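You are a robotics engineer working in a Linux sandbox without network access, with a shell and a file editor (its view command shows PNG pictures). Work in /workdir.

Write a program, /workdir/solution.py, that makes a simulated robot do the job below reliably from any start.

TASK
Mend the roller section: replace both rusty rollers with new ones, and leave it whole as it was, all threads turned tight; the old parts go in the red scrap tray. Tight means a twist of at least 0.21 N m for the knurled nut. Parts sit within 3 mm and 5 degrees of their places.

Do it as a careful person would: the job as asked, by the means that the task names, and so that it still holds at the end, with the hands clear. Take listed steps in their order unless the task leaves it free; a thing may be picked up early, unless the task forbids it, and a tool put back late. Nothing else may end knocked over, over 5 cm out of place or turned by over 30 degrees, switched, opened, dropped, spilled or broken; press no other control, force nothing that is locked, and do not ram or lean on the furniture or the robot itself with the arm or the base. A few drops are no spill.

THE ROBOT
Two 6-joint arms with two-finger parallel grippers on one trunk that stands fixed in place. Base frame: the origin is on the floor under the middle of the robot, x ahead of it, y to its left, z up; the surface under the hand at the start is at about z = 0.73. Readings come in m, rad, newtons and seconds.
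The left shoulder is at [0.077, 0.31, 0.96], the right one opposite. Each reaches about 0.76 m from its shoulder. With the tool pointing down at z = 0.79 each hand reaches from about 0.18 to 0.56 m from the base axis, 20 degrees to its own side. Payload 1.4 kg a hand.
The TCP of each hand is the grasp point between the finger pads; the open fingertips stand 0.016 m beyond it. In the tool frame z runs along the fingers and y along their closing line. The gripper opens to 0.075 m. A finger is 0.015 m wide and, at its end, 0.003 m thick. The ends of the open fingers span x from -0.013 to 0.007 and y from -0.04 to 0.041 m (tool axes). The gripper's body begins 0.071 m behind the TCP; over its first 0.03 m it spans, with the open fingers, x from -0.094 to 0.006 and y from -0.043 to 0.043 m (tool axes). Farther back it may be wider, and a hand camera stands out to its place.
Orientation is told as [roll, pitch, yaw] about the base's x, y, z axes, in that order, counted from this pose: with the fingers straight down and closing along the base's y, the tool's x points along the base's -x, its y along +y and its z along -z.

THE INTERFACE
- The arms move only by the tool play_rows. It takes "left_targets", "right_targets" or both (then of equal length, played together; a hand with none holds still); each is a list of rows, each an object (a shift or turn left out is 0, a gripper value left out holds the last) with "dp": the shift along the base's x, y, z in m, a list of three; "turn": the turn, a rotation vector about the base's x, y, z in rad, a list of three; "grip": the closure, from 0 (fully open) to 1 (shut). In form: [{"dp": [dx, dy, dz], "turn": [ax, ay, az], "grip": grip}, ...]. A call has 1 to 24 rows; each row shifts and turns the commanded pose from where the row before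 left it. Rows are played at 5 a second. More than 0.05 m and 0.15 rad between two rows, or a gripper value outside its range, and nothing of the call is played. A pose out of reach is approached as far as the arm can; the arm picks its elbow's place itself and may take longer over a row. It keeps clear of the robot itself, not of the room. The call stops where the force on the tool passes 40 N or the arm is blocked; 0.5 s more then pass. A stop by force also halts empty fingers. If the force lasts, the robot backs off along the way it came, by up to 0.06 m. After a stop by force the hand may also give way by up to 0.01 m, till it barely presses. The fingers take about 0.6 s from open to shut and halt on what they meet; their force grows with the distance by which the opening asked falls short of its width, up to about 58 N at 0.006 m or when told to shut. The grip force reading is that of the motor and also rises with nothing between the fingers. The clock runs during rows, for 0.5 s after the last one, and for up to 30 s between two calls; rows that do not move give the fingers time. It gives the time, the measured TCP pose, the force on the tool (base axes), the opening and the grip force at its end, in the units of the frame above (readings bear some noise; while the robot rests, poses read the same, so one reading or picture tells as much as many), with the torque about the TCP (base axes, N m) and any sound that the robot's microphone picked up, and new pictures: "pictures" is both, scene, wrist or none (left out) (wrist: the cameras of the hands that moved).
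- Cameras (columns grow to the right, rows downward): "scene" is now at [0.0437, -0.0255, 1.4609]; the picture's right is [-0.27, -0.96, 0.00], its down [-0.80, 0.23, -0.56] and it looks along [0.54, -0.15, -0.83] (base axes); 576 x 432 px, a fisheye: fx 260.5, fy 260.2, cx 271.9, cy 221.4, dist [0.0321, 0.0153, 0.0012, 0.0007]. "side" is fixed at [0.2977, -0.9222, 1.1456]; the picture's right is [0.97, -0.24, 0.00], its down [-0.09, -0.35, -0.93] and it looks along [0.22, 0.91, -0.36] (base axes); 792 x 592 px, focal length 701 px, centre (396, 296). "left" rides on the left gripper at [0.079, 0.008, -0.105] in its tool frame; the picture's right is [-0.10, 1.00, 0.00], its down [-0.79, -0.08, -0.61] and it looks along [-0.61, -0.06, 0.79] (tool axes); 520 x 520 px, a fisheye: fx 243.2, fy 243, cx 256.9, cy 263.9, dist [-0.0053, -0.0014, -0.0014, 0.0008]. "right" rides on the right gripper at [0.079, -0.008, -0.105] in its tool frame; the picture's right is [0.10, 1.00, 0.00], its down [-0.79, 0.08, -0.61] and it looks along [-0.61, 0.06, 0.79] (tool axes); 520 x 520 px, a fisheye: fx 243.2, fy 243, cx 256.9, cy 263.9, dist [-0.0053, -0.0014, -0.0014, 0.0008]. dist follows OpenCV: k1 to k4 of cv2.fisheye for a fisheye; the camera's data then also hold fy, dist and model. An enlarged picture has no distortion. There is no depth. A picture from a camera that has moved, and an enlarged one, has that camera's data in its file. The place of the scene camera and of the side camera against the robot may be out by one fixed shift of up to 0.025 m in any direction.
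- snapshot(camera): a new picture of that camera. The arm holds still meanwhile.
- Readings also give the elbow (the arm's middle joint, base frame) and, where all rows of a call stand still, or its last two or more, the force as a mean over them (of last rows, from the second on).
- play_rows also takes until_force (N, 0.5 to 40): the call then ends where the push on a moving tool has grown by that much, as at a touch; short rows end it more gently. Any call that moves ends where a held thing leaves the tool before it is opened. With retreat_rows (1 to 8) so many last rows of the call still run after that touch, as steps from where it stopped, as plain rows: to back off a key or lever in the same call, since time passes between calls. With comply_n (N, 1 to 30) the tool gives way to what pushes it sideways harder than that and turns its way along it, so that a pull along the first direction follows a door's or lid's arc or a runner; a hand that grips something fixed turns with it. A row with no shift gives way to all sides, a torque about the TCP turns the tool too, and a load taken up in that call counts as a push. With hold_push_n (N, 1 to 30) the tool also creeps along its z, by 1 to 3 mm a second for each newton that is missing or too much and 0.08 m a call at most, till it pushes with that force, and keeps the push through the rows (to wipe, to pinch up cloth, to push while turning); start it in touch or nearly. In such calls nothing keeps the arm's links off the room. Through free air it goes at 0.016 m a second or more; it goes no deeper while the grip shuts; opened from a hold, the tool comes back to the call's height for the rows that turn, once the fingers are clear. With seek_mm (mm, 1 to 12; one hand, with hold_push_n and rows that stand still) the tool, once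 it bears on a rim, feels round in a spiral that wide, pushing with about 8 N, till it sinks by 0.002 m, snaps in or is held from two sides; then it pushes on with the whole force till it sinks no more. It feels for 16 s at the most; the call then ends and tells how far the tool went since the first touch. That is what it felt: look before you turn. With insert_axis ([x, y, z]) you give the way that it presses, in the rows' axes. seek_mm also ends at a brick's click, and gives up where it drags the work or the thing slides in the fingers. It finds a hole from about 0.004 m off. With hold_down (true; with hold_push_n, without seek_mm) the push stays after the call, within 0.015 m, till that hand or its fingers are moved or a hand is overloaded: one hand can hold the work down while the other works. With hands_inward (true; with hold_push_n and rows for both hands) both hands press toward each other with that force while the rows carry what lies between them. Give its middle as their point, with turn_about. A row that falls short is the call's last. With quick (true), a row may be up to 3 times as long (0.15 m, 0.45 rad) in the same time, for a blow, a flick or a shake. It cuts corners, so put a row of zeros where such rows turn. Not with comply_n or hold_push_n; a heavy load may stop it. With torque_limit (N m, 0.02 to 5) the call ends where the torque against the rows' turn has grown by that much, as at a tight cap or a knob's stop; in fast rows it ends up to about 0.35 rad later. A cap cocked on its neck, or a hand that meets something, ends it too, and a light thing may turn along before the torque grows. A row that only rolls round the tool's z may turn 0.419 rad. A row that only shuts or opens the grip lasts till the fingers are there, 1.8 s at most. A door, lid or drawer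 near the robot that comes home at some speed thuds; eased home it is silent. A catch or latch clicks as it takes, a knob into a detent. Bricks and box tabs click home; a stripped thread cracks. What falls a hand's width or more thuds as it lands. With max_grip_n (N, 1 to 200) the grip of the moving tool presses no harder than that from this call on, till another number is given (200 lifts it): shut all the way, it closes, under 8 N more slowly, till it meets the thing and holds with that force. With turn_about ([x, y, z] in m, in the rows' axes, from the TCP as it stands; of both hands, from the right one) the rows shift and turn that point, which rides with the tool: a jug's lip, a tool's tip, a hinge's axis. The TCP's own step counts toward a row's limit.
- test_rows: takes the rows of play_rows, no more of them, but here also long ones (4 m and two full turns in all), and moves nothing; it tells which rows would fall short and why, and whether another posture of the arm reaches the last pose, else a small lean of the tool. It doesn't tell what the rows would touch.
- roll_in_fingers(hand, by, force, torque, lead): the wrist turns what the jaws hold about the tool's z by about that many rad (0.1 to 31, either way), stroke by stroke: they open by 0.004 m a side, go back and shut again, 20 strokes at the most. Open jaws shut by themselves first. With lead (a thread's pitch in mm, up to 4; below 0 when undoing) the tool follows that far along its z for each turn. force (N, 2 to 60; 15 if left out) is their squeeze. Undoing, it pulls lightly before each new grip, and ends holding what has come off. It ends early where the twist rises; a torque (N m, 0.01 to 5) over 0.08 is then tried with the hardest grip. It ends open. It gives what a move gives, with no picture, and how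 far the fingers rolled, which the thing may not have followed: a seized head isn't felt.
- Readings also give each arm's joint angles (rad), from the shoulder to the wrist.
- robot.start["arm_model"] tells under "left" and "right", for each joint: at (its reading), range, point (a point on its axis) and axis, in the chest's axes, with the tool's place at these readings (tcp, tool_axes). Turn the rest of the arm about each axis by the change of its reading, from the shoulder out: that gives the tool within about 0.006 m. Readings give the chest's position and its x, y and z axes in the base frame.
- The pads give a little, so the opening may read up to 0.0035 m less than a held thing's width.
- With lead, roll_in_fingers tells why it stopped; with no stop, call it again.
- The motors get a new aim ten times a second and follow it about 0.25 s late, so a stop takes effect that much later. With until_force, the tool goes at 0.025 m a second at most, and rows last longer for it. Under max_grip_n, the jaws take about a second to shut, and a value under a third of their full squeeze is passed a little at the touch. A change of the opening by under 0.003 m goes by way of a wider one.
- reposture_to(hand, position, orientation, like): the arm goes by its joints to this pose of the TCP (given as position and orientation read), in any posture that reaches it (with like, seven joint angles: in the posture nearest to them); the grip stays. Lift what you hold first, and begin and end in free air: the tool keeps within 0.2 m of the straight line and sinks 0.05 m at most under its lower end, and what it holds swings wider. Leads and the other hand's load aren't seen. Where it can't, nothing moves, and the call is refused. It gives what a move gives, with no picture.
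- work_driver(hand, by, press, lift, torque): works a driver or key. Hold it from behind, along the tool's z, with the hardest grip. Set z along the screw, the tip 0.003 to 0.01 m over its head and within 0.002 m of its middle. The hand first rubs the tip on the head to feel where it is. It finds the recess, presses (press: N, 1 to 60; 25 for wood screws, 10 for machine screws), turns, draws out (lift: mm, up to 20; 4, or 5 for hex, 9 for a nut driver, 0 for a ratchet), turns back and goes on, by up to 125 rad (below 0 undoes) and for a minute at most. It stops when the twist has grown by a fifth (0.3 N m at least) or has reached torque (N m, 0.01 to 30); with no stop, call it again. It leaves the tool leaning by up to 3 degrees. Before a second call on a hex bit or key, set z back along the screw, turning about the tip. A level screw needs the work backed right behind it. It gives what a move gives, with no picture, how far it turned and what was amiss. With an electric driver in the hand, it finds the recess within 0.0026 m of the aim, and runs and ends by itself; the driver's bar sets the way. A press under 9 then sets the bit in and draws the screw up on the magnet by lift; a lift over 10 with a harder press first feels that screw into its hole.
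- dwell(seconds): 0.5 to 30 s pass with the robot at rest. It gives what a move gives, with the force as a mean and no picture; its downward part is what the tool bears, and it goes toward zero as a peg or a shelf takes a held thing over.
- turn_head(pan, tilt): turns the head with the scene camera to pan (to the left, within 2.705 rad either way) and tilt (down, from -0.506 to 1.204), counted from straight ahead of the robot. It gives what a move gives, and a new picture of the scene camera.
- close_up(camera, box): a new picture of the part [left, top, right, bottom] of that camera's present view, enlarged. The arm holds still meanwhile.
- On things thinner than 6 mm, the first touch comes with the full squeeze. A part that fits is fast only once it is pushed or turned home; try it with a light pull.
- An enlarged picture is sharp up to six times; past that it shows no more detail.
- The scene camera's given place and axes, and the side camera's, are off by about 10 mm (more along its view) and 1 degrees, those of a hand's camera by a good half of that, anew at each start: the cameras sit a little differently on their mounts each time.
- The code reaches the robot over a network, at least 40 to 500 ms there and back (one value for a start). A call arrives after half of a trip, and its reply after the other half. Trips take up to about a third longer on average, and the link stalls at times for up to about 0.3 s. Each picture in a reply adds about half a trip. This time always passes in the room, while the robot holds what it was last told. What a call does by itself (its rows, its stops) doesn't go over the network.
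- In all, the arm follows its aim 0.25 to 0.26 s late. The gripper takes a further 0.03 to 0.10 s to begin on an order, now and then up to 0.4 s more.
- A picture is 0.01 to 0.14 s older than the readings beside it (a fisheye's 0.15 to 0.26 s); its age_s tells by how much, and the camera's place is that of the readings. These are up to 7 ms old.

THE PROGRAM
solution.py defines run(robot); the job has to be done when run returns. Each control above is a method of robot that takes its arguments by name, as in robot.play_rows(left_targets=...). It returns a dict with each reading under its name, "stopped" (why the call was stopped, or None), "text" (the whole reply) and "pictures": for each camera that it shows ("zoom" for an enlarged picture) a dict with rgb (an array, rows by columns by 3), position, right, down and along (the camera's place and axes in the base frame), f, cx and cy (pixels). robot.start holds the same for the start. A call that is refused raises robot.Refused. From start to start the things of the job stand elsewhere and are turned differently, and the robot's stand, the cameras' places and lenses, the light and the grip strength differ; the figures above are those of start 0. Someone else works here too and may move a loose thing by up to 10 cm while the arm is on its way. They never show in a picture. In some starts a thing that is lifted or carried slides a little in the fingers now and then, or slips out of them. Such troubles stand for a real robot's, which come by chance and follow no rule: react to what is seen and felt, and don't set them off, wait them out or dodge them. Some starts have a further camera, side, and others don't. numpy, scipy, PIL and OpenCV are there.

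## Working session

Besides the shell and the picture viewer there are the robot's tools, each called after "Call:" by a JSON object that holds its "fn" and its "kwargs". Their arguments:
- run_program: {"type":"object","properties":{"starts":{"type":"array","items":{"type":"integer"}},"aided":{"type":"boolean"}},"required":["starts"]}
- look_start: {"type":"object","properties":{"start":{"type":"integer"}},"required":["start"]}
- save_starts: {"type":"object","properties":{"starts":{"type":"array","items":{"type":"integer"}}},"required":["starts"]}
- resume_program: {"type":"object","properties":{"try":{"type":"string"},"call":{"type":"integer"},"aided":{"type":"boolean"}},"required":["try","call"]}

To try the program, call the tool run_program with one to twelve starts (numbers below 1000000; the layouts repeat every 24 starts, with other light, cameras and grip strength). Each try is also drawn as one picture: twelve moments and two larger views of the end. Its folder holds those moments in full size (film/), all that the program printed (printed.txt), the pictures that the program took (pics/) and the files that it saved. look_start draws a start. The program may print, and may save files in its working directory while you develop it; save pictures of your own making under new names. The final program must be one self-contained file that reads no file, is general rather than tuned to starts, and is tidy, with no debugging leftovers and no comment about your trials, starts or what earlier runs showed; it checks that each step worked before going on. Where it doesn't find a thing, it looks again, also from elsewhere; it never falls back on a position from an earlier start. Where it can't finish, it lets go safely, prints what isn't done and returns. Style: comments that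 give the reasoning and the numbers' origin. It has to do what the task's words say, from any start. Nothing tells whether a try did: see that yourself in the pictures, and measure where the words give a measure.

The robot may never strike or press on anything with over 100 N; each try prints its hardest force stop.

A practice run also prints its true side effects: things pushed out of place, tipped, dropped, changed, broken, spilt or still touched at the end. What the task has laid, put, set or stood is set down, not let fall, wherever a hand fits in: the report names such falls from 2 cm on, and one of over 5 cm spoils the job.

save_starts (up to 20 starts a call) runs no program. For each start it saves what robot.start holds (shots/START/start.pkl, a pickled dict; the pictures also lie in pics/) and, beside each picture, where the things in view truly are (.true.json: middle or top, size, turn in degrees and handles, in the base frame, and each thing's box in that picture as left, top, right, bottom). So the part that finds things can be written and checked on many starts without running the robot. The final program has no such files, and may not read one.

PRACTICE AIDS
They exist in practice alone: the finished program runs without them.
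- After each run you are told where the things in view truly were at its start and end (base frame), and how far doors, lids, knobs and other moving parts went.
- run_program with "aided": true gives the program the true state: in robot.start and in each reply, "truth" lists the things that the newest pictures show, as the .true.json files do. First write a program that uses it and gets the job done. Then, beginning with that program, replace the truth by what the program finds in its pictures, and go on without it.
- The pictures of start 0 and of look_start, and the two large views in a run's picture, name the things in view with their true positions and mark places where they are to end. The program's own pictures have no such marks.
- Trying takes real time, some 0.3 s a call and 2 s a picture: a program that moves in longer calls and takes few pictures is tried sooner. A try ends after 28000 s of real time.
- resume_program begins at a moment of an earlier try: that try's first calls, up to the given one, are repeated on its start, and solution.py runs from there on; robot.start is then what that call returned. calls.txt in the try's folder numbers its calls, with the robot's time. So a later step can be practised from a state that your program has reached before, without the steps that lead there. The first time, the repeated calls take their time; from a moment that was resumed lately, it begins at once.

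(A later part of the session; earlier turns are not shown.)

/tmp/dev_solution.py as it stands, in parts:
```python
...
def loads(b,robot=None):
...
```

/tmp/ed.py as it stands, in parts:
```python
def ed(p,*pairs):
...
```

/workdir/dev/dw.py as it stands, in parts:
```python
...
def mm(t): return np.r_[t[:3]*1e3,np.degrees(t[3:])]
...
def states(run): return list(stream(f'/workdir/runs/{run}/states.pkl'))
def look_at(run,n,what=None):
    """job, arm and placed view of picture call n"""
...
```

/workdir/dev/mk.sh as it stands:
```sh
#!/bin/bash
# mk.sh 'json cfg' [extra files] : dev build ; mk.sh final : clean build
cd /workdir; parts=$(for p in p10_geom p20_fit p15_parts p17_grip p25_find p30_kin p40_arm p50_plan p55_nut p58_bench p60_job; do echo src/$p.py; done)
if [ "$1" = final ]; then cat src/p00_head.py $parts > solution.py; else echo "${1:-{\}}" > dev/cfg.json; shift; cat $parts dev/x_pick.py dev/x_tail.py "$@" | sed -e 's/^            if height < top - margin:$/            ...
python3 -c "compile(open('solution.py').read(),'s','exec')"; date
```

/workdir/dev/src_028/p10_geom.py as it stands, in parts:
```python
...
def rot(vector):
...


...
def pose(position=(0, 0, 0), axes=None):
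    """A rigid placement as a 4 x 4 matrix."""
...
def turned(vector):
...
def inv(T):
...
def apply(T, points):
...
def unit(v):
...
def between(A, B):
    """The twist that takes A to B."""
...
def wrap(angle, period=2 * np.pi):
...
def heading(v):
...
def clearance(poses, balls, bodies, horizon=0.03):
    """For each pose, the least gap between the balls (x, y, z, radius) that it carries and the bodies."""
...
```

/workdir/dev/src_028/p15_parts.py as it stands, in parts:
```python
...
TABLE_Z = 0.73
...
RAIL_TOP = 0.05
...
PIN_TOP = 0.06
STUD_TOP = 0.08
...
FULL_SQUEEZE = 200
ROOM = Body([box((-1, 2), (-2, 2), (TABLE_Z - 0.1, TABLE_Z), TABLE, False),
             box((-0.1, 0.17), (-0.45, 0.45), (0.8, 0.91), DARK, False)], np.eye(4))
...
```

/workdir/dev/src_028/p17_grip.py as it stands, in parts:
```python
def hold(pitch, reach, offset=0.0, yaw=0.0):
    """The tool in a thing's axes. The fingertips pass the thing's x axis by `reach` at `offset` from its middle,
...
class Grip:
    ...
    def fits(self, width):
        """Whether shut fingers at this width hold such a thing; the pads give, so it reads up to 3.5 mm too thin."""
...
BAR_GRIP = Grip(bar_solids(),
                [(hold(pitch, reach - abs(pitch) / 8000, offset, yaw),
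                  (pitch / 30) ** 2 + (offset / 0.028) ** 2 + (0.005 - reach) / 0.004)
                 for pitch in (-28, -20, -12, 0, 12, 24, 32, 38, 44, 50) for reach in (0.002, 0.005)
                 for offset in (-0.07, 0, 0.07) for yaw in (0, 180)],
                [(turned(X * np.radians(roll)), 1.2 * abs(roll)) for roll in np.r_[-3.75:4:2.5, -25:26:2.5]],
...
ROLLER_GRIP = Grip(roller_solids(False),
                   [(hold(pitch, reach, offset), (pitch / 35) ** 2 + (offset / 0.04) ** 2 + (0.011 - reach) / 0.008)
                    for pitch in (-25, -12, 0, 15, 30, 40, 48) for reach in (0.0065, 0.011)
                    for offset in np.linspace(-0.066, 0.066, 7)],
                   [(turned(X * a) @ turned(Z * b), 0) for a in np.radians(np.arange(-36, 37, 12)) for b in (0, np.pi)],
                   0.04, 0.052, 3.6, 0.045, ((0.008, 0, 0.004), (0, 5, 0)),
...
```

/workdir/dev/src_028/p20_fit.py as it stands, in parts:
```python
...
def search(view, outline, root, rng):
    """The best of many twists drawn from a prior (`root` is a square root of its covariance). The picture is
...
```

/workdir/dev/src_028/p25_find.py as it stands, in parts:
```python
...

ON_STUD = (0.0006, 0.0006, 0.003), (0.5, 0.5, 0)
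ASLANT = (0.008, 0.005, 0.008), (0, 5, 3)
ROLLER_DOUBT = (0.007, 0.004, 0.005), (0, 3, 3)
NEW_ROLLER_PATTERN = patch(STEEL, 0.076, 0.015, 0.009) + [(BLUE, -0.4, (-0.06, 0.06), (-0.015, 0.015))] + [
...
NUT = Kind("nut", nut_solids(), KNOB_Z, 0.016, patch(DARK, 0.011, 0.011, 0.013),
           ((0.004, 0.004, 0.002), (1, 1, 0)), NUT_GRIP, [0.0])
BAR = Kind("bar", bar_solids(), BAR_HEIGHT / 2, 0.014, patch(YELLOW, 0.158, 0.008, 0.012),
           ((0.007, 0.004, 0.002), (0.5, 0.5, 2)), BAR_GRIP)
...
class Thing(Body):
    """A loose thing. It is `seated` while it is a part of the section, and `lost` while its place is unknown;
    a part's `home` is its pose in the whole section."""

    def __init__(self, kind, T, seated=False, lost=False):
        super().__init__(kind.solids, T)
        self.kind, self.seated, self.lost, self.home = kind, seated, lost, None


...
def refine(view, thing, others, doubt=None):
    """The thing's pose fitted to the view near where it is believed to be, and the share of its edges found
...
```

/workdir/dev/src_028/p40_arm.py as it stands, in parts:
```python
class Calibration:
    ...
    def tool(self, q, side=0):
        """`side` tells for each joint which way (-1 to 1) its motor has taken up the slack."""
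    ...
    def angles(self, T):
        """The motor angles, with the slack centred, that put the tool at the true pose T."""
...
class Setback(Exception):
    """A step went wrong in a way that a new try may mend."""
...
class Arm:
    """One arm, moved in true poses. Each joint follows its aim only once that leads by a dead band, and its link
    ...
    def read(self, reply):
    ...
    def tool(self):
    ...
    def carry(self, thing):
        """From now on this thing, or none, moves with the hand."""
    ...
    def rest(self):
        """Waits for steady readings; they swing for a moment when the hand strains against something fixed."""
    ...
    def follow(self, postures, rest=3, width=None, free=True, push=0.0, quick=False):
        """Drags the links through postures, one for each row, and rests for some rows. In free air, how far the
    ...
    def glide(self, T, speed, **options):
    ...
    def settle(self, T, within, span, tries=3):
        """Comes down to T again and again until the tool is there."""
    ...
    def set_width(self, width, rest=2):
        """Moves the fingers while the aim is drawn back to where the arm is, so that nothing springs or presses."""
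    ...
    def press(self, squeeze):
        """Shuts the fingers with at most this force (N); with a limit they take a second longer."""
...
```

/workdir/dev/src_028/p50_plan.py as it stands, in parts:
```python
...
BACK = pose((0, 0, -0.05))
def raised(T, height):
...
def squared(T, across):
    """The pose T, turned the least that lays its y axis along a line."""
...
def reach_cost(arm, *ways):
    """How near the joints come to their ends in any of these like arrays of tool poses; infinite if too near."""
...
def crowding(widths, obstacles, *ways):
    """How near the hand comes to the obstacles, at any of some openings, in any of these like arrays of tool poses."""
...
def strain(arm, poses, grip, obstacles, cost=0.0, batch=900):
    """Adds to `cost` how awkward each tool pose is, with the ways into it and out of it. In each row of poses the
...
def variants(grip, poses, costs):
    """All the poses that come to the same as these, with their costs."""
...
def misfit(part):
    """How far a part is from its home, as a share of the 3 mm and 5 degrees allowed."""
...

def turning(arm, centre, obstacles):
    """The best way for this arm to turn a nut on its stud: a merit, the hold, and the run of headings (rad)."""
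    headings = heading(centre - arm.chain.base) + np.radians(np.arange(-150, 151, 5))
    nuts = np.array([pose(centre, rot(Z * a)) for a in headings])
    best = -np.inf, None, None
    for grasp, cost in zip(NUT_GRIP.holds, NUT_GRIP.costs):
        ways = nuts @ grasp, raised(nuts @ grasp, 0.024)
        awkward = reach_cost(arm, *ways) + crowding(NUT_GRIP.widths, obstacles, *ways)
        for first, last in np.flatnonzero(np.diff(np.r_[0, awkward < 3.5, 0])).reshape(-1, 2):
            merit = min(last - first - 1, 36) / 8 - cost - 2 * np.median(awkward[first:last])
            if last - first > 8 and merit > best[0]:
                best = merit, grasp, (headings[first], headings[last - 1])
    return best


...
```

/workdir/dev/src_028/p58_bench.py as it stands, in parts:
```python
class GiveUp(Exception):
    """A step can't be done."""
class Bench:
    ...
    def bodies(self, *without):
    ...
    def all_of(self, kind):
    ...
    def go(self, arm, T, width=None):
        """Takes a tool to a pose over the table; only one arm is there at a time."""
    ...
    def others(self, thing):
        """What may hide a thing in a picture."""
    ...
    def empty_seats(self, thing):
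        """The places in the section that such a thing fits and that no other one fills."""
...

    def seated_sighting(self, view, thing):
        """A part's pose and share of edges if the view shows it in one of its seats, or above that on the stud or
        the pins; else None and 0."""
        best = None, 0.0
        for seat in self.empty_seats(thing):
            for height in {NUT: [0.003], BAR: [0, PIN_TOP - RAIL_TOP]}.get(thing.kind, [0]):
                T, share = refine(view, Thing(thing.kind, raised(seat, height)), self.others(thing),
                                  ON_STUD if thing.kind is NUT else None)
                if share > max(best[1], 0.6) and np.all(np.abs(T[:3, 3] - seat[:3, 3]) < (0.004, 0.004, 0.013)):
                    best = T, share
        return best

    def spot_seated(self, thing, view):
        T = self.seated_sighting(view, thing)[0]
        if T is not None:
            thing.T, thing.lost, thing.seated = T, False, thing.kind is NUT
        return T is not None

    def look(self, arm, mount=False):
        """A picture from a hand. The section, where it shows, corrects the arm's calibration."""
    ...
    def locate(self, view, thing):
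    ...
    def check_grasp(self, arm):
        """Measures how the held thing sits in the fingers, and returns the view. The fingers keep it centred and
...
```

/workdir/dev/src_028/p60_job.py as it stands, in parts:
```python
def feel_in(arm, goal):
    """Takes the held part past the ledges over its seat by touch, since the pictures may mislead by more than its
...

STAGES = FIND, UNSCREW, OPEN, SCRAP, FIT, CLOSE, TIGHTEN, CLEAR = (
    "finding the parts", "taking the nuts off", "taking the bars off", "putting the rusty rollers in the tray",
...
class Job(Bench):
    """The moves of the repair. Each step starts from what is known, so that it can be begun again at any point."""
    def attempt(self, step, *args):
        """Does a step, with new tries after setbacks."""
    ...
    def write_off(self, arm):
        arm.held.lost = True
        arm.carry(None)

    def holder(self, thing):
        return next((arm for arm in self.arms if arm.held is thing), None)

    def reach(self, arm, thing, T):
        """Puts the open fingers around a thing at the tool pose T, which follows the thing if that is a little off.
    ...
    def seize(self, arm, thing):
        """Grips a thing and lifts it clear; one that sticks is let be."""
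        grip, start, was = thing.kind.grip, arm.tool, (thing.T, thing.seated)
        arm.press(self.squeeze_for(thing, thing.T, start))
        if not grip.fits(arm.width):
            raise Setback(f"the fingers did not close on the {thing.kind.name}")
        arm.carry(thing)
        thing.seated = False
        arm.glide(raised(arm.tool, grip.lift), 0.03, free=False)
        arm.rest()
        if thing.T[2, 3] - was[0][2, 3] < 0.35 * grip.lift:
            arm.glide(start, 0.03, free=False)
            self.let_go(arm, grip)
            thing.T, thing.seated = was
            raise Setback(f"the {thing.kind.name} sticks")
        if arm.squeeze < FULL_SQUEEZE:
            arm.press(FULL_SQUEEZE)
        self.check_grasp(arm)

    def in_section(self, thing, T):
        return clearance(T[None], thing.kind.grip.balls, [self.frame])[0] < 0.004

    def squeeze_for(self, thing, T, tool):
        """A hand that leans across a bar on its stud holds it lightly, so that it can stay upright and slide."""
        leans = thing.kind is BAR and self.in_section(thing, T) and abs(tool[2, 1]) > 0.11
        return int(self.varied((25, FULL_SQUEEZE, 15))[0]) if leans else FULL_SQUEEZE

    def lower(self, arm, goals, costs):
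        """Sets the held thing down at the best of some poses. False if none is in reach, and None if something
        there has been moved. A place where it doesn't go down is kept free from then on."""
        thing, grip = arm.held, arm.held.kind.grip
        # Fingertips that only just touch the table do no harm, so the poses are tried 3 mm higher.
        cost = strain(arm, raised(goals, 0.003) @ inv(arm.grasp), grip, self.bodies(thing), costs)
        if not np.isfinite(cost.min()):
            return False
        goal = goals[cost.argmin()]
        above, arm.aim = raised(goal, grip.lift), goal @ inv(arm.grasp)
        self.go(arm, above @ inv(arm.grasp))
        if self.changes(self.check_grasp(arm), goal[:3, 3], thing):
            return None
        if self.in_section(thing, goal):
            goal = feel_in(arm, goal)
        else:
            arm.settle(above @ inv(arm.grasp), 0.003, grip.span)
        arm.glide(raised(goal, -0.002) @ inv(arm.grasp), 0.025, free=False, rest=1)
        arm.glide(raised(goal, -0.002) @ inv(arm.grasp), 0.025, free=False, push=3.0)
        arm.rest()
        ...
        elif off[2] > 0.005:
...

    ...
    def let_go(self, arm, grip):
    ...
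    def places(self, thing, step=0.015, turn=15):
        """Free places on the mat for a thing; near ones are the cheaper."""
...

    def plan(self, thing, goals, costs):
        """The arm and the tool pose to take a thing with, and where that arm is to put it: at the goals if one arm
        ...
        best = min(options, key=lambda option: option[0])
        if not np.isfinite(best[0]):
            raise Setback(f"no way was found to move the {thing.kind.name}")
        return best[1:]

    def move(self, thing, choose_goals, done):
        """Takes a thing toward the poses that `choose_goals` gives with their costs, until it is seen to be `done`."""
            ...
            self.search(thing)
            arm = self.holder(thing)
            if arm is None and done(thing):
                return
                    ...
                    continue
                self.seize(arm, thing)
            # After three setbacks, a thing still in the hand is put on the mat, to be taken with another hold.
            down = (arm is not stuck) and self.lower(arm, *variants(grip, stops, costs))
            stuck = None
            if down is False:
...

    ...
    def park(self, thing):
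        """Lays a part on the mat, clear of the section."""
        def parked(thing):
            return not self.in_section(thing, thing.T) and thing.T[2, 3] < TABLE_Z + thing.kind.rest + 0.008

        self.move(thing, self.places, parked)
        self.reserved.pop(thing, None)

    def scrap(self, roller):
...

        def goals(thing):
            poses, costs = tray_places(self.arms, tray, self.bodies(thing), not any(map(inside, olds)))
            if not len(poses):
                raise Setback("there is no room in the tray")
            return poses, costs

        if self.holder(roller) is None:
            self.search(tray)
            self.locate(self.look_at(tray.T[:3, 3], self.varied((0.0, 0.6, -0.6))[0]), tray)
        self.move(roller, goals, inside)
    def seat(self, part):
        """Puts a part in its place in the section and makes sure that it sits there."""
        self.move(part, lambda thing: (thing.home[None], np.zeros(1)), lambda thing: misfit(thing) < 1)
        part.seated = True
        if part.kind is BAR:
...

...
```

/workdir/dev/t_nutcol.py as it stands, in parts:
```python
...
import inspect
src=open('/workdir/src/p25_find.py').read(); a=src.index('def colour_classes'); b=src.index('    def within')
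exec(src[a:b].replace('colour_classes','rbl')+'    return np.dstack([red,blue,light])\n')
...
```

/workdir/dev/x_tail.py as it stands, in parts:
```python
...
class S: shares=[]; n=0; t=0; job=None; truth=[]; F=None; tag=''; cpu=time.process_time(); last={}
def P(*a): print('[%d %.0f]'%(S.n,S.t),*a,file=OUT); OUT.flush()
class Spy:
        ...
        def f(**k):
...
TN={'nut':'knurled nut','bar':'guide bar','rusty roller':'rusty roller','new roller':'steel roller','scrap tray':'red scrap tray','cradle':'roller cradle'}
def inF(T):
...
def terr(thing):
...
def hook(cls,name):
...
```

```bash
cd /workdir; cat > /tmp/e1.py <<'EOF'
exec(open('/workdir/dev/ed.py').read())
ed('src/p25_find.py',
 'ON_STUD = (0.0006, 0.0006, 0.003), (0.5, 0.5, 0)\n', 'ON_STUD = (0.0006, 0.0006, 0.003), (0.5, 0.5, 0)\nON_RAIL = (0.0007, 0.0007, 0.002), (1, 1, 0.5)\n',
 '''    """A loose thing. It is `seated` while it is a part of the section, and `lost` while its place is unknown;
    a part's `home` is its pose in the whole section."""
''','''    """A loose thing. It is `seated` while it is a part of the section, `lost` while its place is unknown, and
    `tipped` if it is a bar that lies on its side; a part's `home` is its pose in the whole section."""
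''',
 'self.kind, self.seated, self.lost, self.home = kind, seated, lost, None','self.kind, self.seated, self.lost, self.tipped, self.home = kind, seated, lost, False, None')
ed('src/p58_bench.py',
 ('    def seated_sighting(self','    def spot_seated('),
 '''    def seated_sighting(self, view, thing):
        """A part's pose and share of edges if the view shows it in one of its seats, or above that on the stud or
        the pins; else None and 0. A bar's edges look much alike from the front, so it has to fit clearly better
        on the pins than on the rail to count as caught there."""
        ways = {NUT: [(0.003, ON_STUD, 0)], BAR: [(0, ON_RAIL, 0.12), (PIN_TOP - RAIL_TOP, None, 0)]}
        best = None, 0.0
        for seat in self.empty_seats(thing):
            for height, doubt, favour in ways.get(thing.kind, [(0, None, 0)]):
                T, share = refine(view, Thing(thing.kind, raised(seat, height)), self.others(thing), doubt)
                near = np.all(np.abs(T[:3, 3] - seat[:3, 3]) < (0.004, 0.004, 0.013))
                if near and share + favour > max(best[1], 0.6):
                    best = T, share + favour
        return best

''')
ed('src/p50_plan.py',
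 'def turning(arm, centre, obstacles):',
 '''def raking(arm, thing, obstacles):
    """The best way for shut fingertips to sweep a thing sideways into the open: its cost, and the tool's first and
    last pose. They start as far behind its crest as there is room, so that they may hook it."""
    grip, starts, ends, costs = thing.kind.grip, [], [], []
    for yaw in heading(thing.T[:3, 0]) + np.array([0, np.pi]):
        T = pose(thing.T[:3, 3], rot(Z * yaw))
        room = clearance((T @ pose(0.03 * Y))[None], grip.balls, [b for b in obstacles if b is not ROOM], 0.06)[0]
        for back, lean, pitch, turn in itertools.product((0, 0.25, 0.5, 0.75), (0, 15, 30), (0, 25, 45), (0, 180)):
            crest = pose((0, -back * grip.size, thing.high[2])) @ turned(-X * np.radians(lean))
            starts.append(T @ crest @ hold(pitch, 0, 0, turn))
            ends.append(pose(T[:3, 1] * (0.04 + back * grip.size)) @ starts[-1])
            costs.append((0.06 / room if room > 0.004 else np.inf) - 4 * back + lean / 30 + pitch / 45)
    ways = np.array(starts), np.array(ends), np.array(starts) @ BACK
    costs = costs + reach_cost(arm, *ways) + crowding([0.0], obstacles, *ways)
    return costs.min(), starts[costs.argmin()], ends[costs.argmin()]


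def turning(arm, centre, obstacles):''')
ed('src/p60_job.py',
 'STAGES = FIND,',
 '''def work_loose(arm):
    """Draws a bar off its stud and pins, on which it binds if the hand leans across it. The aim rises by 1 mm a
    row while it shakes the bar to and fro, and leads it a little the way that the fingers point."""
    start, across = arm.tool, unit(np.cross(Z, arm.held.T[:3, 0]))
    shifts = [min(0.001 * row, 0.05) * Z + (0.02 * start[:3, 2] @ across + 0.006 * (-1) ** (row // 2)) * across
              for row in range(64)]
    for stage in np.split(np.array(shifts), 4):
        if arm.tool[2, 3] - start[2, 3] < STUD_TOP - RAIL_TOP + 0.004:
            arm.follow([arm.cal.angles(pose(shift) @ start) for shift in stage], 1, free=False)


STAGES = FIND,''',
 ('        grip, start, was = thing.kind.grip, arm.tool','    def lower(self'),
 '''        grip, start, was = thing.kind.grip, arm.tool, (thing.T, thing.seated)
        arm.press(self.squeeze_for(thing))
        if not grip.fits(arm.width):
            raise Setback(f"the fingers did not close on the {thing.kind.name}")
        arm.carry(thing)
        thing.seated, above = False, raised(arm.tool, grip.lift)
        on_stud = thing.kind is BAR and np.linalg.norm(thing.T[:2, 3] - thing.home[:2, 3]) < 0.008
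        if on_stud and (self.setbacks or abs(start[2, 1]) > 0.11):
            work_loose(arm)
        arm.glide(above, 0.03, free=False)
        arm.rest()
        if thing.T[2, 3] - was[0][2, 3] < 0.35 * grip.lift:
            arm.glide(start, 0.03, free=False)
            self.let_go(arm, grip)
            thing.T, thing.seated = was
            raise Setback(f"the {thing.kind.name} sticks")
        if arm.squeeze < FULL_SQUEEZE:
            arm.press(FULL_SQUEEZE)
        self.check_grasp(arm)
        # A bar is 2 mm higher than wide, and the pads give by less than 1 mm on it.
        thing.tipped = thing.kind is BAR and arm.width > grip.size + 0.0007

    def in_section(self, thing, T):
        return clearance(T[None], thing.kind.grip.balls, [self.frame])[0] < 0.004

    def on_mat(self, thing):
        return thing.T[2, 3] < TABLE_Z + thing.kind.rest + 0.008

    def squeeze_for(self, thing):
        return FULL_SQUEEZE

''',
 '''        arm.carry(None)
        thing.T = squared(thing.T, unit(np.cross(Z, thing.T[:3, 0])))
''','''        arm.carry(None)
        if thing.tipped and abs(thing.T[2, 1]) > 0.7:
            thing.tipped, thing.lost = False, True
        thing.T = squared(thing.T, unit(np.cross(Z, thing.T[:3, 0])))
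''',
 '''    def plan(self, thing, goals, costs):''',
 '''    def rake(self, thing):
        """Draws a thing into the open that lies too close to another for the fingers to get around it. They press
        on it with three times a bar's weight, so that it slides or rolls along."""
        options = [(*raking(arm, thing, self.bodies(thing)), arm) for arm in self.arms]
        cost, start, end, arm = min(options, key=lambda option: option[0])
        if np.isfinite(cost):
            self.go(arm, start @ BACK, 0.0)
            self.look(arm)
            arm.settle(start @ BACK, 0.003, 0.03)
            arm.glide(start, 0.04)
            thing.lost = True
            for T in (start, end):
                arm.glide(T, 0.025, free=False, push=8.0)
            arm.glide(raised(arm.tool, 0.05), 0.05, free=False)

    def plan(self, thing, goals, costs):''',
 '''        if not np.isfinite(best[0]):
''','''        if not np.isfinite(best[0]):
            if self.on_mat(thing) and clearance(thing.T[None], grip.balls, self.bodies(thing, ROOM))[0] < 0.03:
                self.rake(thing)
''',
 '''            arm = self.holder(thing)
            if arm is None and done(thing):''','''            arm, tipped = self.holder(thing), thing.tipped
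            if arm is None and done(thing):''',
 '''                self.seize(arm, thing)
            # After three''','''                self.seize(arm, thing)
                if thing.tipped != tipped:
                    continue
            # After three''',
 '''                self.let_go(arm, grip)
                self.locate(self.look(arm), thing)
''','''                self.let_go(arm, grip)
                if not thing.lost:
                    self.locate(self.look(arm), thing)
''',
 ('        def parked(thing):','        self.reserved.pop'),
 '''        self.move(thing, self.places, lambda thing: self.on_mat(thing) and not self.in_section(thing, thing.T))
''',
 '''        self.move(part, lambda thing: (thing.home[None], np.zeros(1)), lambda thing: misfit(thing) < 1)
''','''        def goals(thing):
            if not thing.tipped:
                return thing.home[None], np.zeros(1)
            # A bar on its side is let go just over the mat, rolled so far past 45 degrees that it comes down upright.
            poses, costs = (each[:100] for each in self.places(thing, 0.03, 30))
            return np.vstack([raised(poses, 0.013) @ turned(X * roll) for roll in (-1.15, 1.15)]), np.tile(costs, 2)

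        self.move(part, goals, lambda thing: misfit(thing) < 1)
''')
EOF
python3 /tmp/e1.py; head -20 src/p10_geom.py; cat dev/x_pick.py | head -30; sed -n 1,60p dev/mock.py
```

```text
import contextlib
import functools

import cv2
import numpy as np
from scipy.spatial import ConvexHull
from scipy.spatial.transform import Rotation

X, Y, Z = np.eye(3)
DOWN = np.diag([-1.0, 1.0, -1.0])


def rot(vector):
    return Rotation.from_rotvec(vector).as_matrix()


def rotvec(matrix):
    return Rotation.from_matrix(matrix).as_rotvec()




import pickle, io, os, time, json, traceback
np.set_printoptions(precision=2,suppress=True,linewidth=200)
def mm(t): return np.r_[t[:3]*1e3,np.degrees(t[3:])]
_G=globals()
_NAMED={id(v):k for k,v in list(_G.items()) if isinstance(v,(Kind,Grip)) or v is ROOM}
_NAMED.update({id(v.solids):k+'.solids' for k,v in list(_G.items()) if isinstance(v,Kind)})
class Pk(pickle.Pickler):
    light=False
    def persistent_id(s,o):
        if isinstance(o,type) and _G.get(o.__name__) is o and o.__module__==Job.__module__: return o.__name__
        if id(o) in _NAMED: return _NAMED[id(o)]
        if type(o).__name__=='Spy': return 'ROBOT'
        if s.light and isinstance(o,(Mat,View)): return 'None'
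class Un(pickle.Unpickler):
    robot=None
    def persistent_load(s,k): return s.robot if k=='ROBOT' else eval(k,_G)
def dumps(o,light=True):
    f=io.BytesIO(); p=Pk(f,4); p.light=light; p.dump(o); return f.getvalue()
def loads(b,robot=None):
    u=Un(io.BytesIO(b)); u.robot=robot; return u.load()
def stream(path):
    with open(path,'rb') as f:
        while True:
            try: yield pickle.load(f)
            except (EOFError,pickle.UnpicklingError): return
# kinematic stand-in for the robot, to test the planning only
exec(open('/workdir/dev/dw.py').read())
class Mock:
    class Refused(Exception): pass
    def __init__(s,k):
        s.start=pickle.load(open(f'/workdir/shots/{k%24}/start.pkl','rb')); s.t=0; s.job=None; s.state={}; s.low=[]; s.calls=0
    def play_rows(s,quick=False,max_grip_n=0,**k):
        n='left' if 'left_targets' in k else 'right'; arm=[a for a in s.job.arms if a.name==n][0]; rows=k[n+'_targets']; c=arm.chain
        T,w=s.state.get(n,(c.forward(c.at)[0],0.075)); Ts=[]; rep={'stopped':None}
        for r in rows:
            T=moved(T,np.r_[r['dp'],r['turn']]); Ts.append(T)
            if 'grip' in r: w=0.075*(1-r['grip'])
        s.t+=0.2*len(rows)+0.8; s.calls+=1
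        q=c.backward(np.array(Ts))
        if c.room(q).min()<-0.012: print('   LIMIT',c.room(q).min(0))
        near=[t for t in s.job.things if t.kind.grip and not t.lost and clearance(T[None],np.array([[-0.003,0,0.005,0]]),[t])[0]<0.002]
        if arm.held: near=[arm.held]
        if near: w=max(w,near[0].kind.grip.size-0.001)
        g=clearance(np.array(Ts),hand_balls(w),s.job.bodies(*near)).min()
        if g<-0.0015: print('   HAND TOUCH %.1f'%(g*1e3),s.tag)
        s.state[n]=T,w; e=Rotation.from_matrix(T[:3,:3]@DOWN).as_euler('xyz')
        rep.update({n+'_position':T[:3,3],n+'_orientation':e,n+'_joint angles':np.insert(q[-1],2,0),n+'_grip_width':w})
        s.rep={**getattr(s,'rep',s.start),**rep}
        return s.rep
    def dwell(s,seconds): s.t+=seconds; s.calls+=1; return s.rep
class MJob(Job):
    def survey(s):
        w=s.w; F=w['F']
        if F[:2,0]@F[:2,3]<0: F=F@turned(Z*np.pi)
        s.frame=Body(frame_solids(),F); s.fixtures.append(s.frame)
        lf=w['leaflet']
        if lf is None or lf[:2,0]@F[:2,0]<0 or True: lf=F@pose(s.lf[:2]+(0,),rot(Z*np.radians(s.lf[2])))
        s.fixtures.append(Body(leaflet_solids(),lf))
        s.things=[Thing(OLD_ROLLER if i%2 else NEW_ROLLER,F@x,True) for i,x in enumerate(ROLLER_SEATS)]+[Thing(k,F@x,True) for k,xs in ((BAR,BAR_SEATS),(NUT,NUT_SEATS)) for x in xs]
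        s.things+=[Thing(TRAY,w['tray']),Thing(CRADLE,w['cradle'])]+[Thing(NEW_ROLLER,T) for T in w['spares']]
        for t in s.things: t.home=t.T if t.seated else None
        s.spares=s.things[-2:]
        m=Mat.__new__(Mat); m.cell=0.7/160; st=np.arange(-0.7,0.7,m.cell); m.points=np.stack(np.broadcast_arrays(0.45+st,0.08+st[:,None],TABLE_Z),-1)
        L=apply(inv(F),m.points); free=(L[...,0]>-0.25)&(L[...,0]<0.3)&(L[...,1]>-0.55)&(L[...,1]<0.55)
        m.space=cv2.distanceTransform(free.astype(np.uint8),cv2.DIST_L2,5)*m.cell; s.mat=m
        for a in s.arms: s.stow(a)
    def look(s,arm,mount=False):
        arm.cal.arrive(arm.q); s.robot.t+=0.5; s.pics+=1
        class V: placed=True
        return V
    def locate(s,v,t): pass
    def changes(s,*a): return False
    def lower(s,arm,*a):
        g=Job.lower(s,arm,*a)
        if g: arm.held.T=raised(arm.held.T,0.002); arm.carry(arm.held)
        return g
    def attempt(s,step,*a):
        try: return step(*a)
        except Setback as e: raise GiveUp(e)
    def check_grasp(s,arm): s.look(arm)
    def plan(s,thing,goals,costs):
        r=Job.plan(s,thing,goals,costs); H=inv(thing.T)@r[1]
        s.note+=' %s[%s off%.0f p%.0f t%.0f%s]'%(thing.kind.name[:3],r[0].name[0],H[0,3]*1e3,np.degrees(np.arcsin(r[1][:3,2]@thing.T[:3,0])),np.degrees(np.arcsin(r[1][2,1])),'' if r[2] is goals else ' VIA')
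        return r
    def wrench(s,nut):
```

```bash
cd /workdir; sed -i 's/^import functools$/import functools\nimport itertools/' src/p10_geom.py
cat > dev/e12.py <<'EOF'

# trials: bar on pins, on its side, next to the rail; roller next to the rail; far bar with a leaning hand
class I: sq=200
Job.squeeze_for=lambda s,t: I.sq if t.kind is BAR and np.linalg.norm(t.T[:2,3]-t.home[:2,3])<0.008 else 200
@hook(Job,'rake')
def _(f,s,t):
    o=[raking(a,t,s.bodies(t)) for a in s.arms]; c,A,B=min(o,key=lambda x:x[0])
    P(' RAKE',t.kind.name,inF(t.T),'cost %.1f'%c,'tip',(apply(inv(s.frame.T)@A,(0,0,0.016))*1e3).round(0),'z',(A[:3,2]@s.frame.T[:3,:3]).round(2),terr(t))
    g=Arm.glide; zs=[]
    def spy(a,*x,**k): g(a,*x,**k); zs.append('%s F%s'%((apply(inv(s.frame.T)@a.tool,(0,0,0.016))*1e3).round(0),np.round(a.reply[a.name+'_contact_force'])))
    Arm.glide=spy
    try: f(s,t)
    finally: Arm.glide=g; P('   ',*zs)
_wl=work_loose
def work_loose(arm):
    A=arm.tool; n=S.n; _wl(arm); P(' LOOSE sq',arm.squeeze,'lean %.0f'%np.degrees(A[2,1]),'calls',S.n-n,mm(between(A,arm.tool)).round(1),'w %.1f'%(arm.width*1e3))
def tr(job,t):
    if S.F is None: return ''
    c=[x for x in S.truth if x['name']==TN[t.kind.name] and 'centre' in x]
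    if not c: return ''
    x=min(c,key=lambda x:np.linalg.norm(t.T[:3,3]-x['centre'])); return '%s yaw %.1f tilt %s'%((apply(inv(S.F),x['centre'])*1e3).round(1),np.degrees(wrap(np.radians(x['yaw'])-heading(S.F[:3,0]),np.pi)),x.get('tilt'))
def pick(job,thing,goals):
    job.search(thing)
    for _ in range(4):
        if job.holder(thing) is None:
            arm,T,stops,costs=job.plan(thing,goals,np.zeros(len(goals)))
            if job.reach(arm,thing,T): job.seize(arm,thing)
    return job.holder(thing)
def drop(job,thing,rng):
    r=thing.kind.grip.size/2; gap=rng.uniform(0.001,0.009); v=rng.choice([-1,1])*rng.uniform(0.035,0.06)
    goal=job.frame.T@pose((-(0.101+r+gap),v,0.066+r),rot(Z*np.radians(90+rng.uniform(-1,1))))
    if goal[:3,0]@thing.T[:3,0]<0: goal=goal@turned(Z*np.pi)
    arm=pick(job,thing,goal[None]); G=variants(thing.kind.grip,goal[None],np.zeros(1)); c=strain(arm,G[0]@inv(arm.grasp),thing.kind.grip,job.bodies(thing),G[1])
    if not np.isfinite(c.min()): raise GiveUp('cannot drop')
    T=G[0][c.argmin()]@inv(arm.grasp); job.go(arm,T); job.check_grasp(arm); arm.settle(T,0.002,0.1)
    arm.set_width(thing.kind.grip.opening); job.write_off(arm); arm.glide(raised(arm.tool,0.03),0.05); job.look(arm); P('DROPPED',thing.kind.name,tr(job,thing))
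def tip(job,bar):
    def goals(t):
        p,c=(e[:100] for e in job.places(t,0.03,30)); return np.vstack([raised(p,0.013)@turned(X*r) for r in (-1.15,1.15)]),np.tile(c,2)
    for _ in range(3):
        G=goals(bar); arm=pick(job,bar,G[0])
        if job.lower(arm,*variants(BAR_GRIP,*G)): break
        job.lower(arm,*variants(BAR_GRIP,*job.places(bar,0.03,30))); job.let_go(arm,BAR_GRIP)
    job.let_go(arm,BAR_GRIP); bar.lost=True; job.search(bar); P('TIPPED',tr(job,bar))
def pins(job,bar,rng):
    arm=pick(job,bar,bar.home[None]); goal=feel_in(arm,bar.home) if job.go(arm,raised(bar.home,0.042)@inv(arm.grasp)) is None and job.check_grasp(arm) else None
    goal=raised(goal,0.016)@turned(Z*np.radians(rng.choice([-1,1])*rng.uniform(0.8,2.2)))
    arm.glide(goal@inv(arm.grasp),0.02,free=False); arm.glide(raised(goal,-0.008)@inv(arm.grasp),0.02,free=False,push=2); job.let_go(arm,BAR_GRIP)
    job.locate(job.look(arm),bar); P('PINS',tr(job,bar),'misfit %.2f'%misfit(bar))
    for sw in (0.0,0.6):
        job.locate(job.look_at(bar.T[:3,3],sw),bar); P('PINS',tr(job,bar),'misfit %.2f'%misfit(bar))
def extra(job):
    rng=np.random.default_rng(int(abs(job.frame.T[0,3])*1e7)); far=job.frame.T[0,3]>0.52 and abs(job.frame.T[1,3])<0.25
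    k=int(far); nut=job.all_of(NUT)[k]; bar=job.all_of(BAR)[k]; n=7
    P('STEP 7 nut'); job.attempt(job.take_off,nut); job.reserved={}
    kinds=['far']*6 if far else list(rng.permutation(['pins','tip','drop','tipdrop','roller']))
    for i,kind in enumerate(kinds):
        n+=1; P('STEP',n,kind); thing=bar; t0=S.t
        try:
            if kind=='far': I.sq=(200,40)[i%2]; job.attempt(pick,job,bar,bar.home[None])
            if kind=='pins': job.attempt(pins,job,bar,rng)
            if 'tip' in kind: job.attempt(tip,job,bar)
            if 'drop' in kind: job.attempt(drop,job,bar,rng); bar.tipped=False
            if kind=='roller': thing=job.spares[0]; job.attempt(drop,job,thing,rng)
        except GiveUp as e: P('RESULT',kind,'setup failed',e)
        P('MEND')
        try:
            if thing is bar: job.attempt(job.seat,bar); job.look(job.out[0])
            else: job.attempt(job.move,thing,job.places,lambda t:job.on_mat(t) and clearance(t.T[None],ROLLER_GRIP.balls,[job.frame],0.1)[0]>0.06)
            P('RESULT',kind,'ok',tr(job,thing),'%.0f s'%(S.t-t0))
        except GiveUp as e:
            P('RESULT',kind,'GIVEUP',e,tr(job,thing))
            if thing is bar: return
EOF
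dev/mk.sh '{"until":7}' dev/e12.py
cat > /tmp/t1.py <<'EOF'
exec(open('/workdir/dev/dw.py').read())
import time
for run in ('028_start78','028_start75'):
    st=list(states(run))[-1]; job=loads(st['job'])
    for t in job.things: t.tipped=False
    for b in job.all_of(BAR):
        if not b.seated and not b.lost:
            t0=time.time(); o=[raking(a,b,job.bodies(b)) for a in job.arms]; c,A,B=min(o,key=lambda x:x[0]); F=inv(job.frame.T)
            print(run,(F@b.T)[:3,3],c,apply(F@A,(0,0,0.016)),apply(F@B,(0,0,0.016)),(F@A)[:3,2],time.time()-t0)
EOF
cat dev/dw.py | head -20; python3 /tmp/t1.py
```

```text
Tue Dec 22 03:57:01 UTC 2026
# development helpers (not part of the solution)
import sys, pickle, json, glob, os, time
for _f in ['p10_geom','p20_fit','p15_parts','p17_grip','p25_find','p30_kin','p40_arm','p50_plan','p55_nut','p58_bench','p60_job']:
    _f='/workdir/src/%s.py'%_f
    if os.path.exists(_f): exec(compile(open(_f).read(),_f,'exec'))
np.set_printoptions(precision=2,suppress=True,linewidth=170)
def load(path):
    d=json.load(open(path+'.json')); d['rgb']=cv2.imread(path+'.png')[:,:,::-1]; return d
def overlay(view,traced,others=(),scale=2,crop=None):
    im=cv2.resize(view.rgb[:,:,::-1].astype(np.uint8),None,fx=scale,fy=scale,interpolation=cv2.INTER_CUBIC)
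    o=Outline(view,traced,others,np.zeros(3))
    if len(o):
      f,w,_=match(view,o,2)
      for p,ff,ww in zip(o.pixels,f,w):
        q=(p+0.5)*scale-0.5
        cv2.circle(im,(int(q[0]*16),int(q[1]*16)),14,(0,255,0) if ww>0.25 and abs(ff)<1 else (255,0,255),-1,cv2.LINE_AA,4)
    if crop: im=im[crop[1]*scale:crop[3]*scale,crop[0]*scale:crop[2]*scale]
    return im
def mm(t): return np.r_[t[:3]*1e3,np.degrees(t[3:])]
def grid(ims,n):
```

```bash
cd /workdir; sed -n 20,60p dev/dw.py; cat > /tmp/t1.py <<'EOF'
exec(open('/workdir/dev/dw.py').read())
import time
for run in ('028_start78','028_start75'):
    for st in list(states(run))[-3:]:
      job=loads(st['job'])
      for b in job.all_of(BAR):
        print(run,st['n'],st['what'],b.seated,b.lost,apply(inv(job.frame.T),b.T[:3,3]))
      b=[b for b in job.all_of(BAR) if not b.seated][0]
      for u,v in ((-0.117,0.02),(0.117,0.0),(-0.11,0.05)):
            b.T=job.frame.T@pose((u,v,0.009),rot(Z*1.57)); b.lost=False
            t0=time.time(); o=[raking(a,b,job.bodies(b)) for a in job.arms]; c,A,B=min(o,key=lambda x:x[0]); F=inv(job.frame.T)
            print(run,(F@b.T)[:3,3],c,apply(F@A,(0,0,0.016))*1e3,apply(F@B,(0,0,0.016))*1e3,(F@A)[:3,2],time.time()-t0)
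      break
EOF
python3 /tmp/t1.py
```

```text
def grid(ims,n):
    h=max(i.shape[0] for i in ims); w=max(i.shape[1] for i in ims)
    ims=[cv2.copyMakeBorder(i,0,h-i.shape[0],0,w-i.shape[1],0) for i in ims]
    while len(ims)%n: ims.append(np.zeros_like(ims[0]))
    return np.vstack([np.hstack(ims[i:i+n]) for i in range(0,len(ims),n)])
def oldlog(run): return pickle.load(open(f'/workdir/runs/{run}/log.pkl','rb'))
def getview(e,c=None):
    p=dict(e['pics'][c] if c else list(e['pics'].values())[0]); p['rgb']=cv2.imdecode(p['rgb'],1); return View(p)
def gettool(r,h): return pose(r[h+'_position'],Rotation.from_euler('xyz',r[h+'_orientation']).as_matrix()@DOWN)
def whole(F):
    B=[Body(frame_solids(),F)]
    for u in (-RAIL_U,RAIL_U):
        B+= [Body(bar_solids(),F@pose((u,0,0.059),rot(Z*np.pi/2))),Body(nut_solids(),F@pose((u,0,0.082)))]
    for i,v in enumerate(SLOT_V): B.append(Body(roller_solids(i%2==1),F@pose((0,v,AXLE_Z))))
    return B
def bgr(v): return v.rgb[:,:,::-1].astype(np.uint8).copy()
def truth_of(k):
    tt={}
    for f in glob.glob(f'/workdir/shots/{k%24}/pics/*.true.json'):
        d=json.load(open(f))
        for t in d if isinstance(d,list) else d['things']: tt[t['name'],tuple(t.get('centre',t.get('top',())))]=t
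    return list(tt.values())
def true_world(tt):
    g=lambda n:[t for t in tt if t['name']==n]
    b=g('guide bar'); c=np.mean([t['centre'] for t in b],0); F=pose((c[0],c[1],0.73),rot(Z*np.radians(b[0]['yaw']+90)))
    P=lambda t,z=None:pose((*t.get('centre',t.get('top'))[:2],t['centre'][2] if z is None else z),rot(Z*np.radians(t['yaw']+90)))
    w=dict(F=F,spares=[P(t) for t in g('steel roller') if t['centre'][2]<0.77],tray=P(g('red scrap tray')[0],0.73),cradle=P(g('roller cradle')[0],0.73))
    w['leaflet']=P(g('leaflet')[0],0.73)@pose((-0.0965,0,0)) if g('leaflet') else None
    return w
exec(open('/workdir/dev/x_pick.py').read())
def calls(run): return {c['n']:c for c in stream(f'/workdir/runs/{run}/calls.pkl')}
def states(run): return list(stream(f'/workdir/runs/{run}/states.pkl'))
def look_at(run,n,what=None):
    """job, arm and placed view of picture call n"""
    C=calls(run); st=[s for s in states(run) if (s['n']==n-1 and s['what']=='look' if what is None else s['n']==n and s['what']==what)][0]
    job=loads(st['job']); arm=[a for a in job.arms if a.name==st['arm']][0]; v=getview(C[n])
    if what is None:
        arm.look=lambda: (arm.place(v),v)[1]
        job.look(arm)
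    else: arm.place(v)
    return job,arm,v
028_start78 300 look False False [-0.17  0.06  0.05]
028_start78 300 look True False [ 0.09 -0.    0.06]
028_start78 [-0.12  0.02  0.01] 1.0689387512530402 [-109.     16.99   18.1 ] [-157.     17.03   18.1 ] [ 0.26 -0.   -0.97] 0.17088747024536133
028_start78 [ 0.12 -0.    0.01] inf [117.   -3.   18.1] [77.   -2.97 18.1 ] [-0.  0. -1.] 0.1809711456298828
028_start78 [-0.11  0.05  0.01] 2.8674514485222846 [-110.    47.    18.1] [-150.     47.03   18.1 ] [ 0.26 -0.   -0.97] 0.17178058624267578
028_start75 395 look False False [-0.17  0.01  0.05]
028_start75 395 look True False [ 0.09 -0.    0.06]
028_start75 [-0.12  0.02  0.01] 0.5982396854740367 [-109.     16.99   18.1 ] [-157.     17.03   18.1 ] [ 0.26 -0.   -0.97] 0.16857242584228516
028_start75 [0.12 0.   0.01] inf [117.   -3.   18.1] [77.   -2.97 18.1 ] [-0. -0. -1.] 0.18114495277404785
028_start75 [-0.11  0.05  0.01] 2.8671786603356098 [-110.    47.    18.1] [-150.     47.03   18.1 ] [ 0.26 -0.   -0.97] 0.17166781425476074
```

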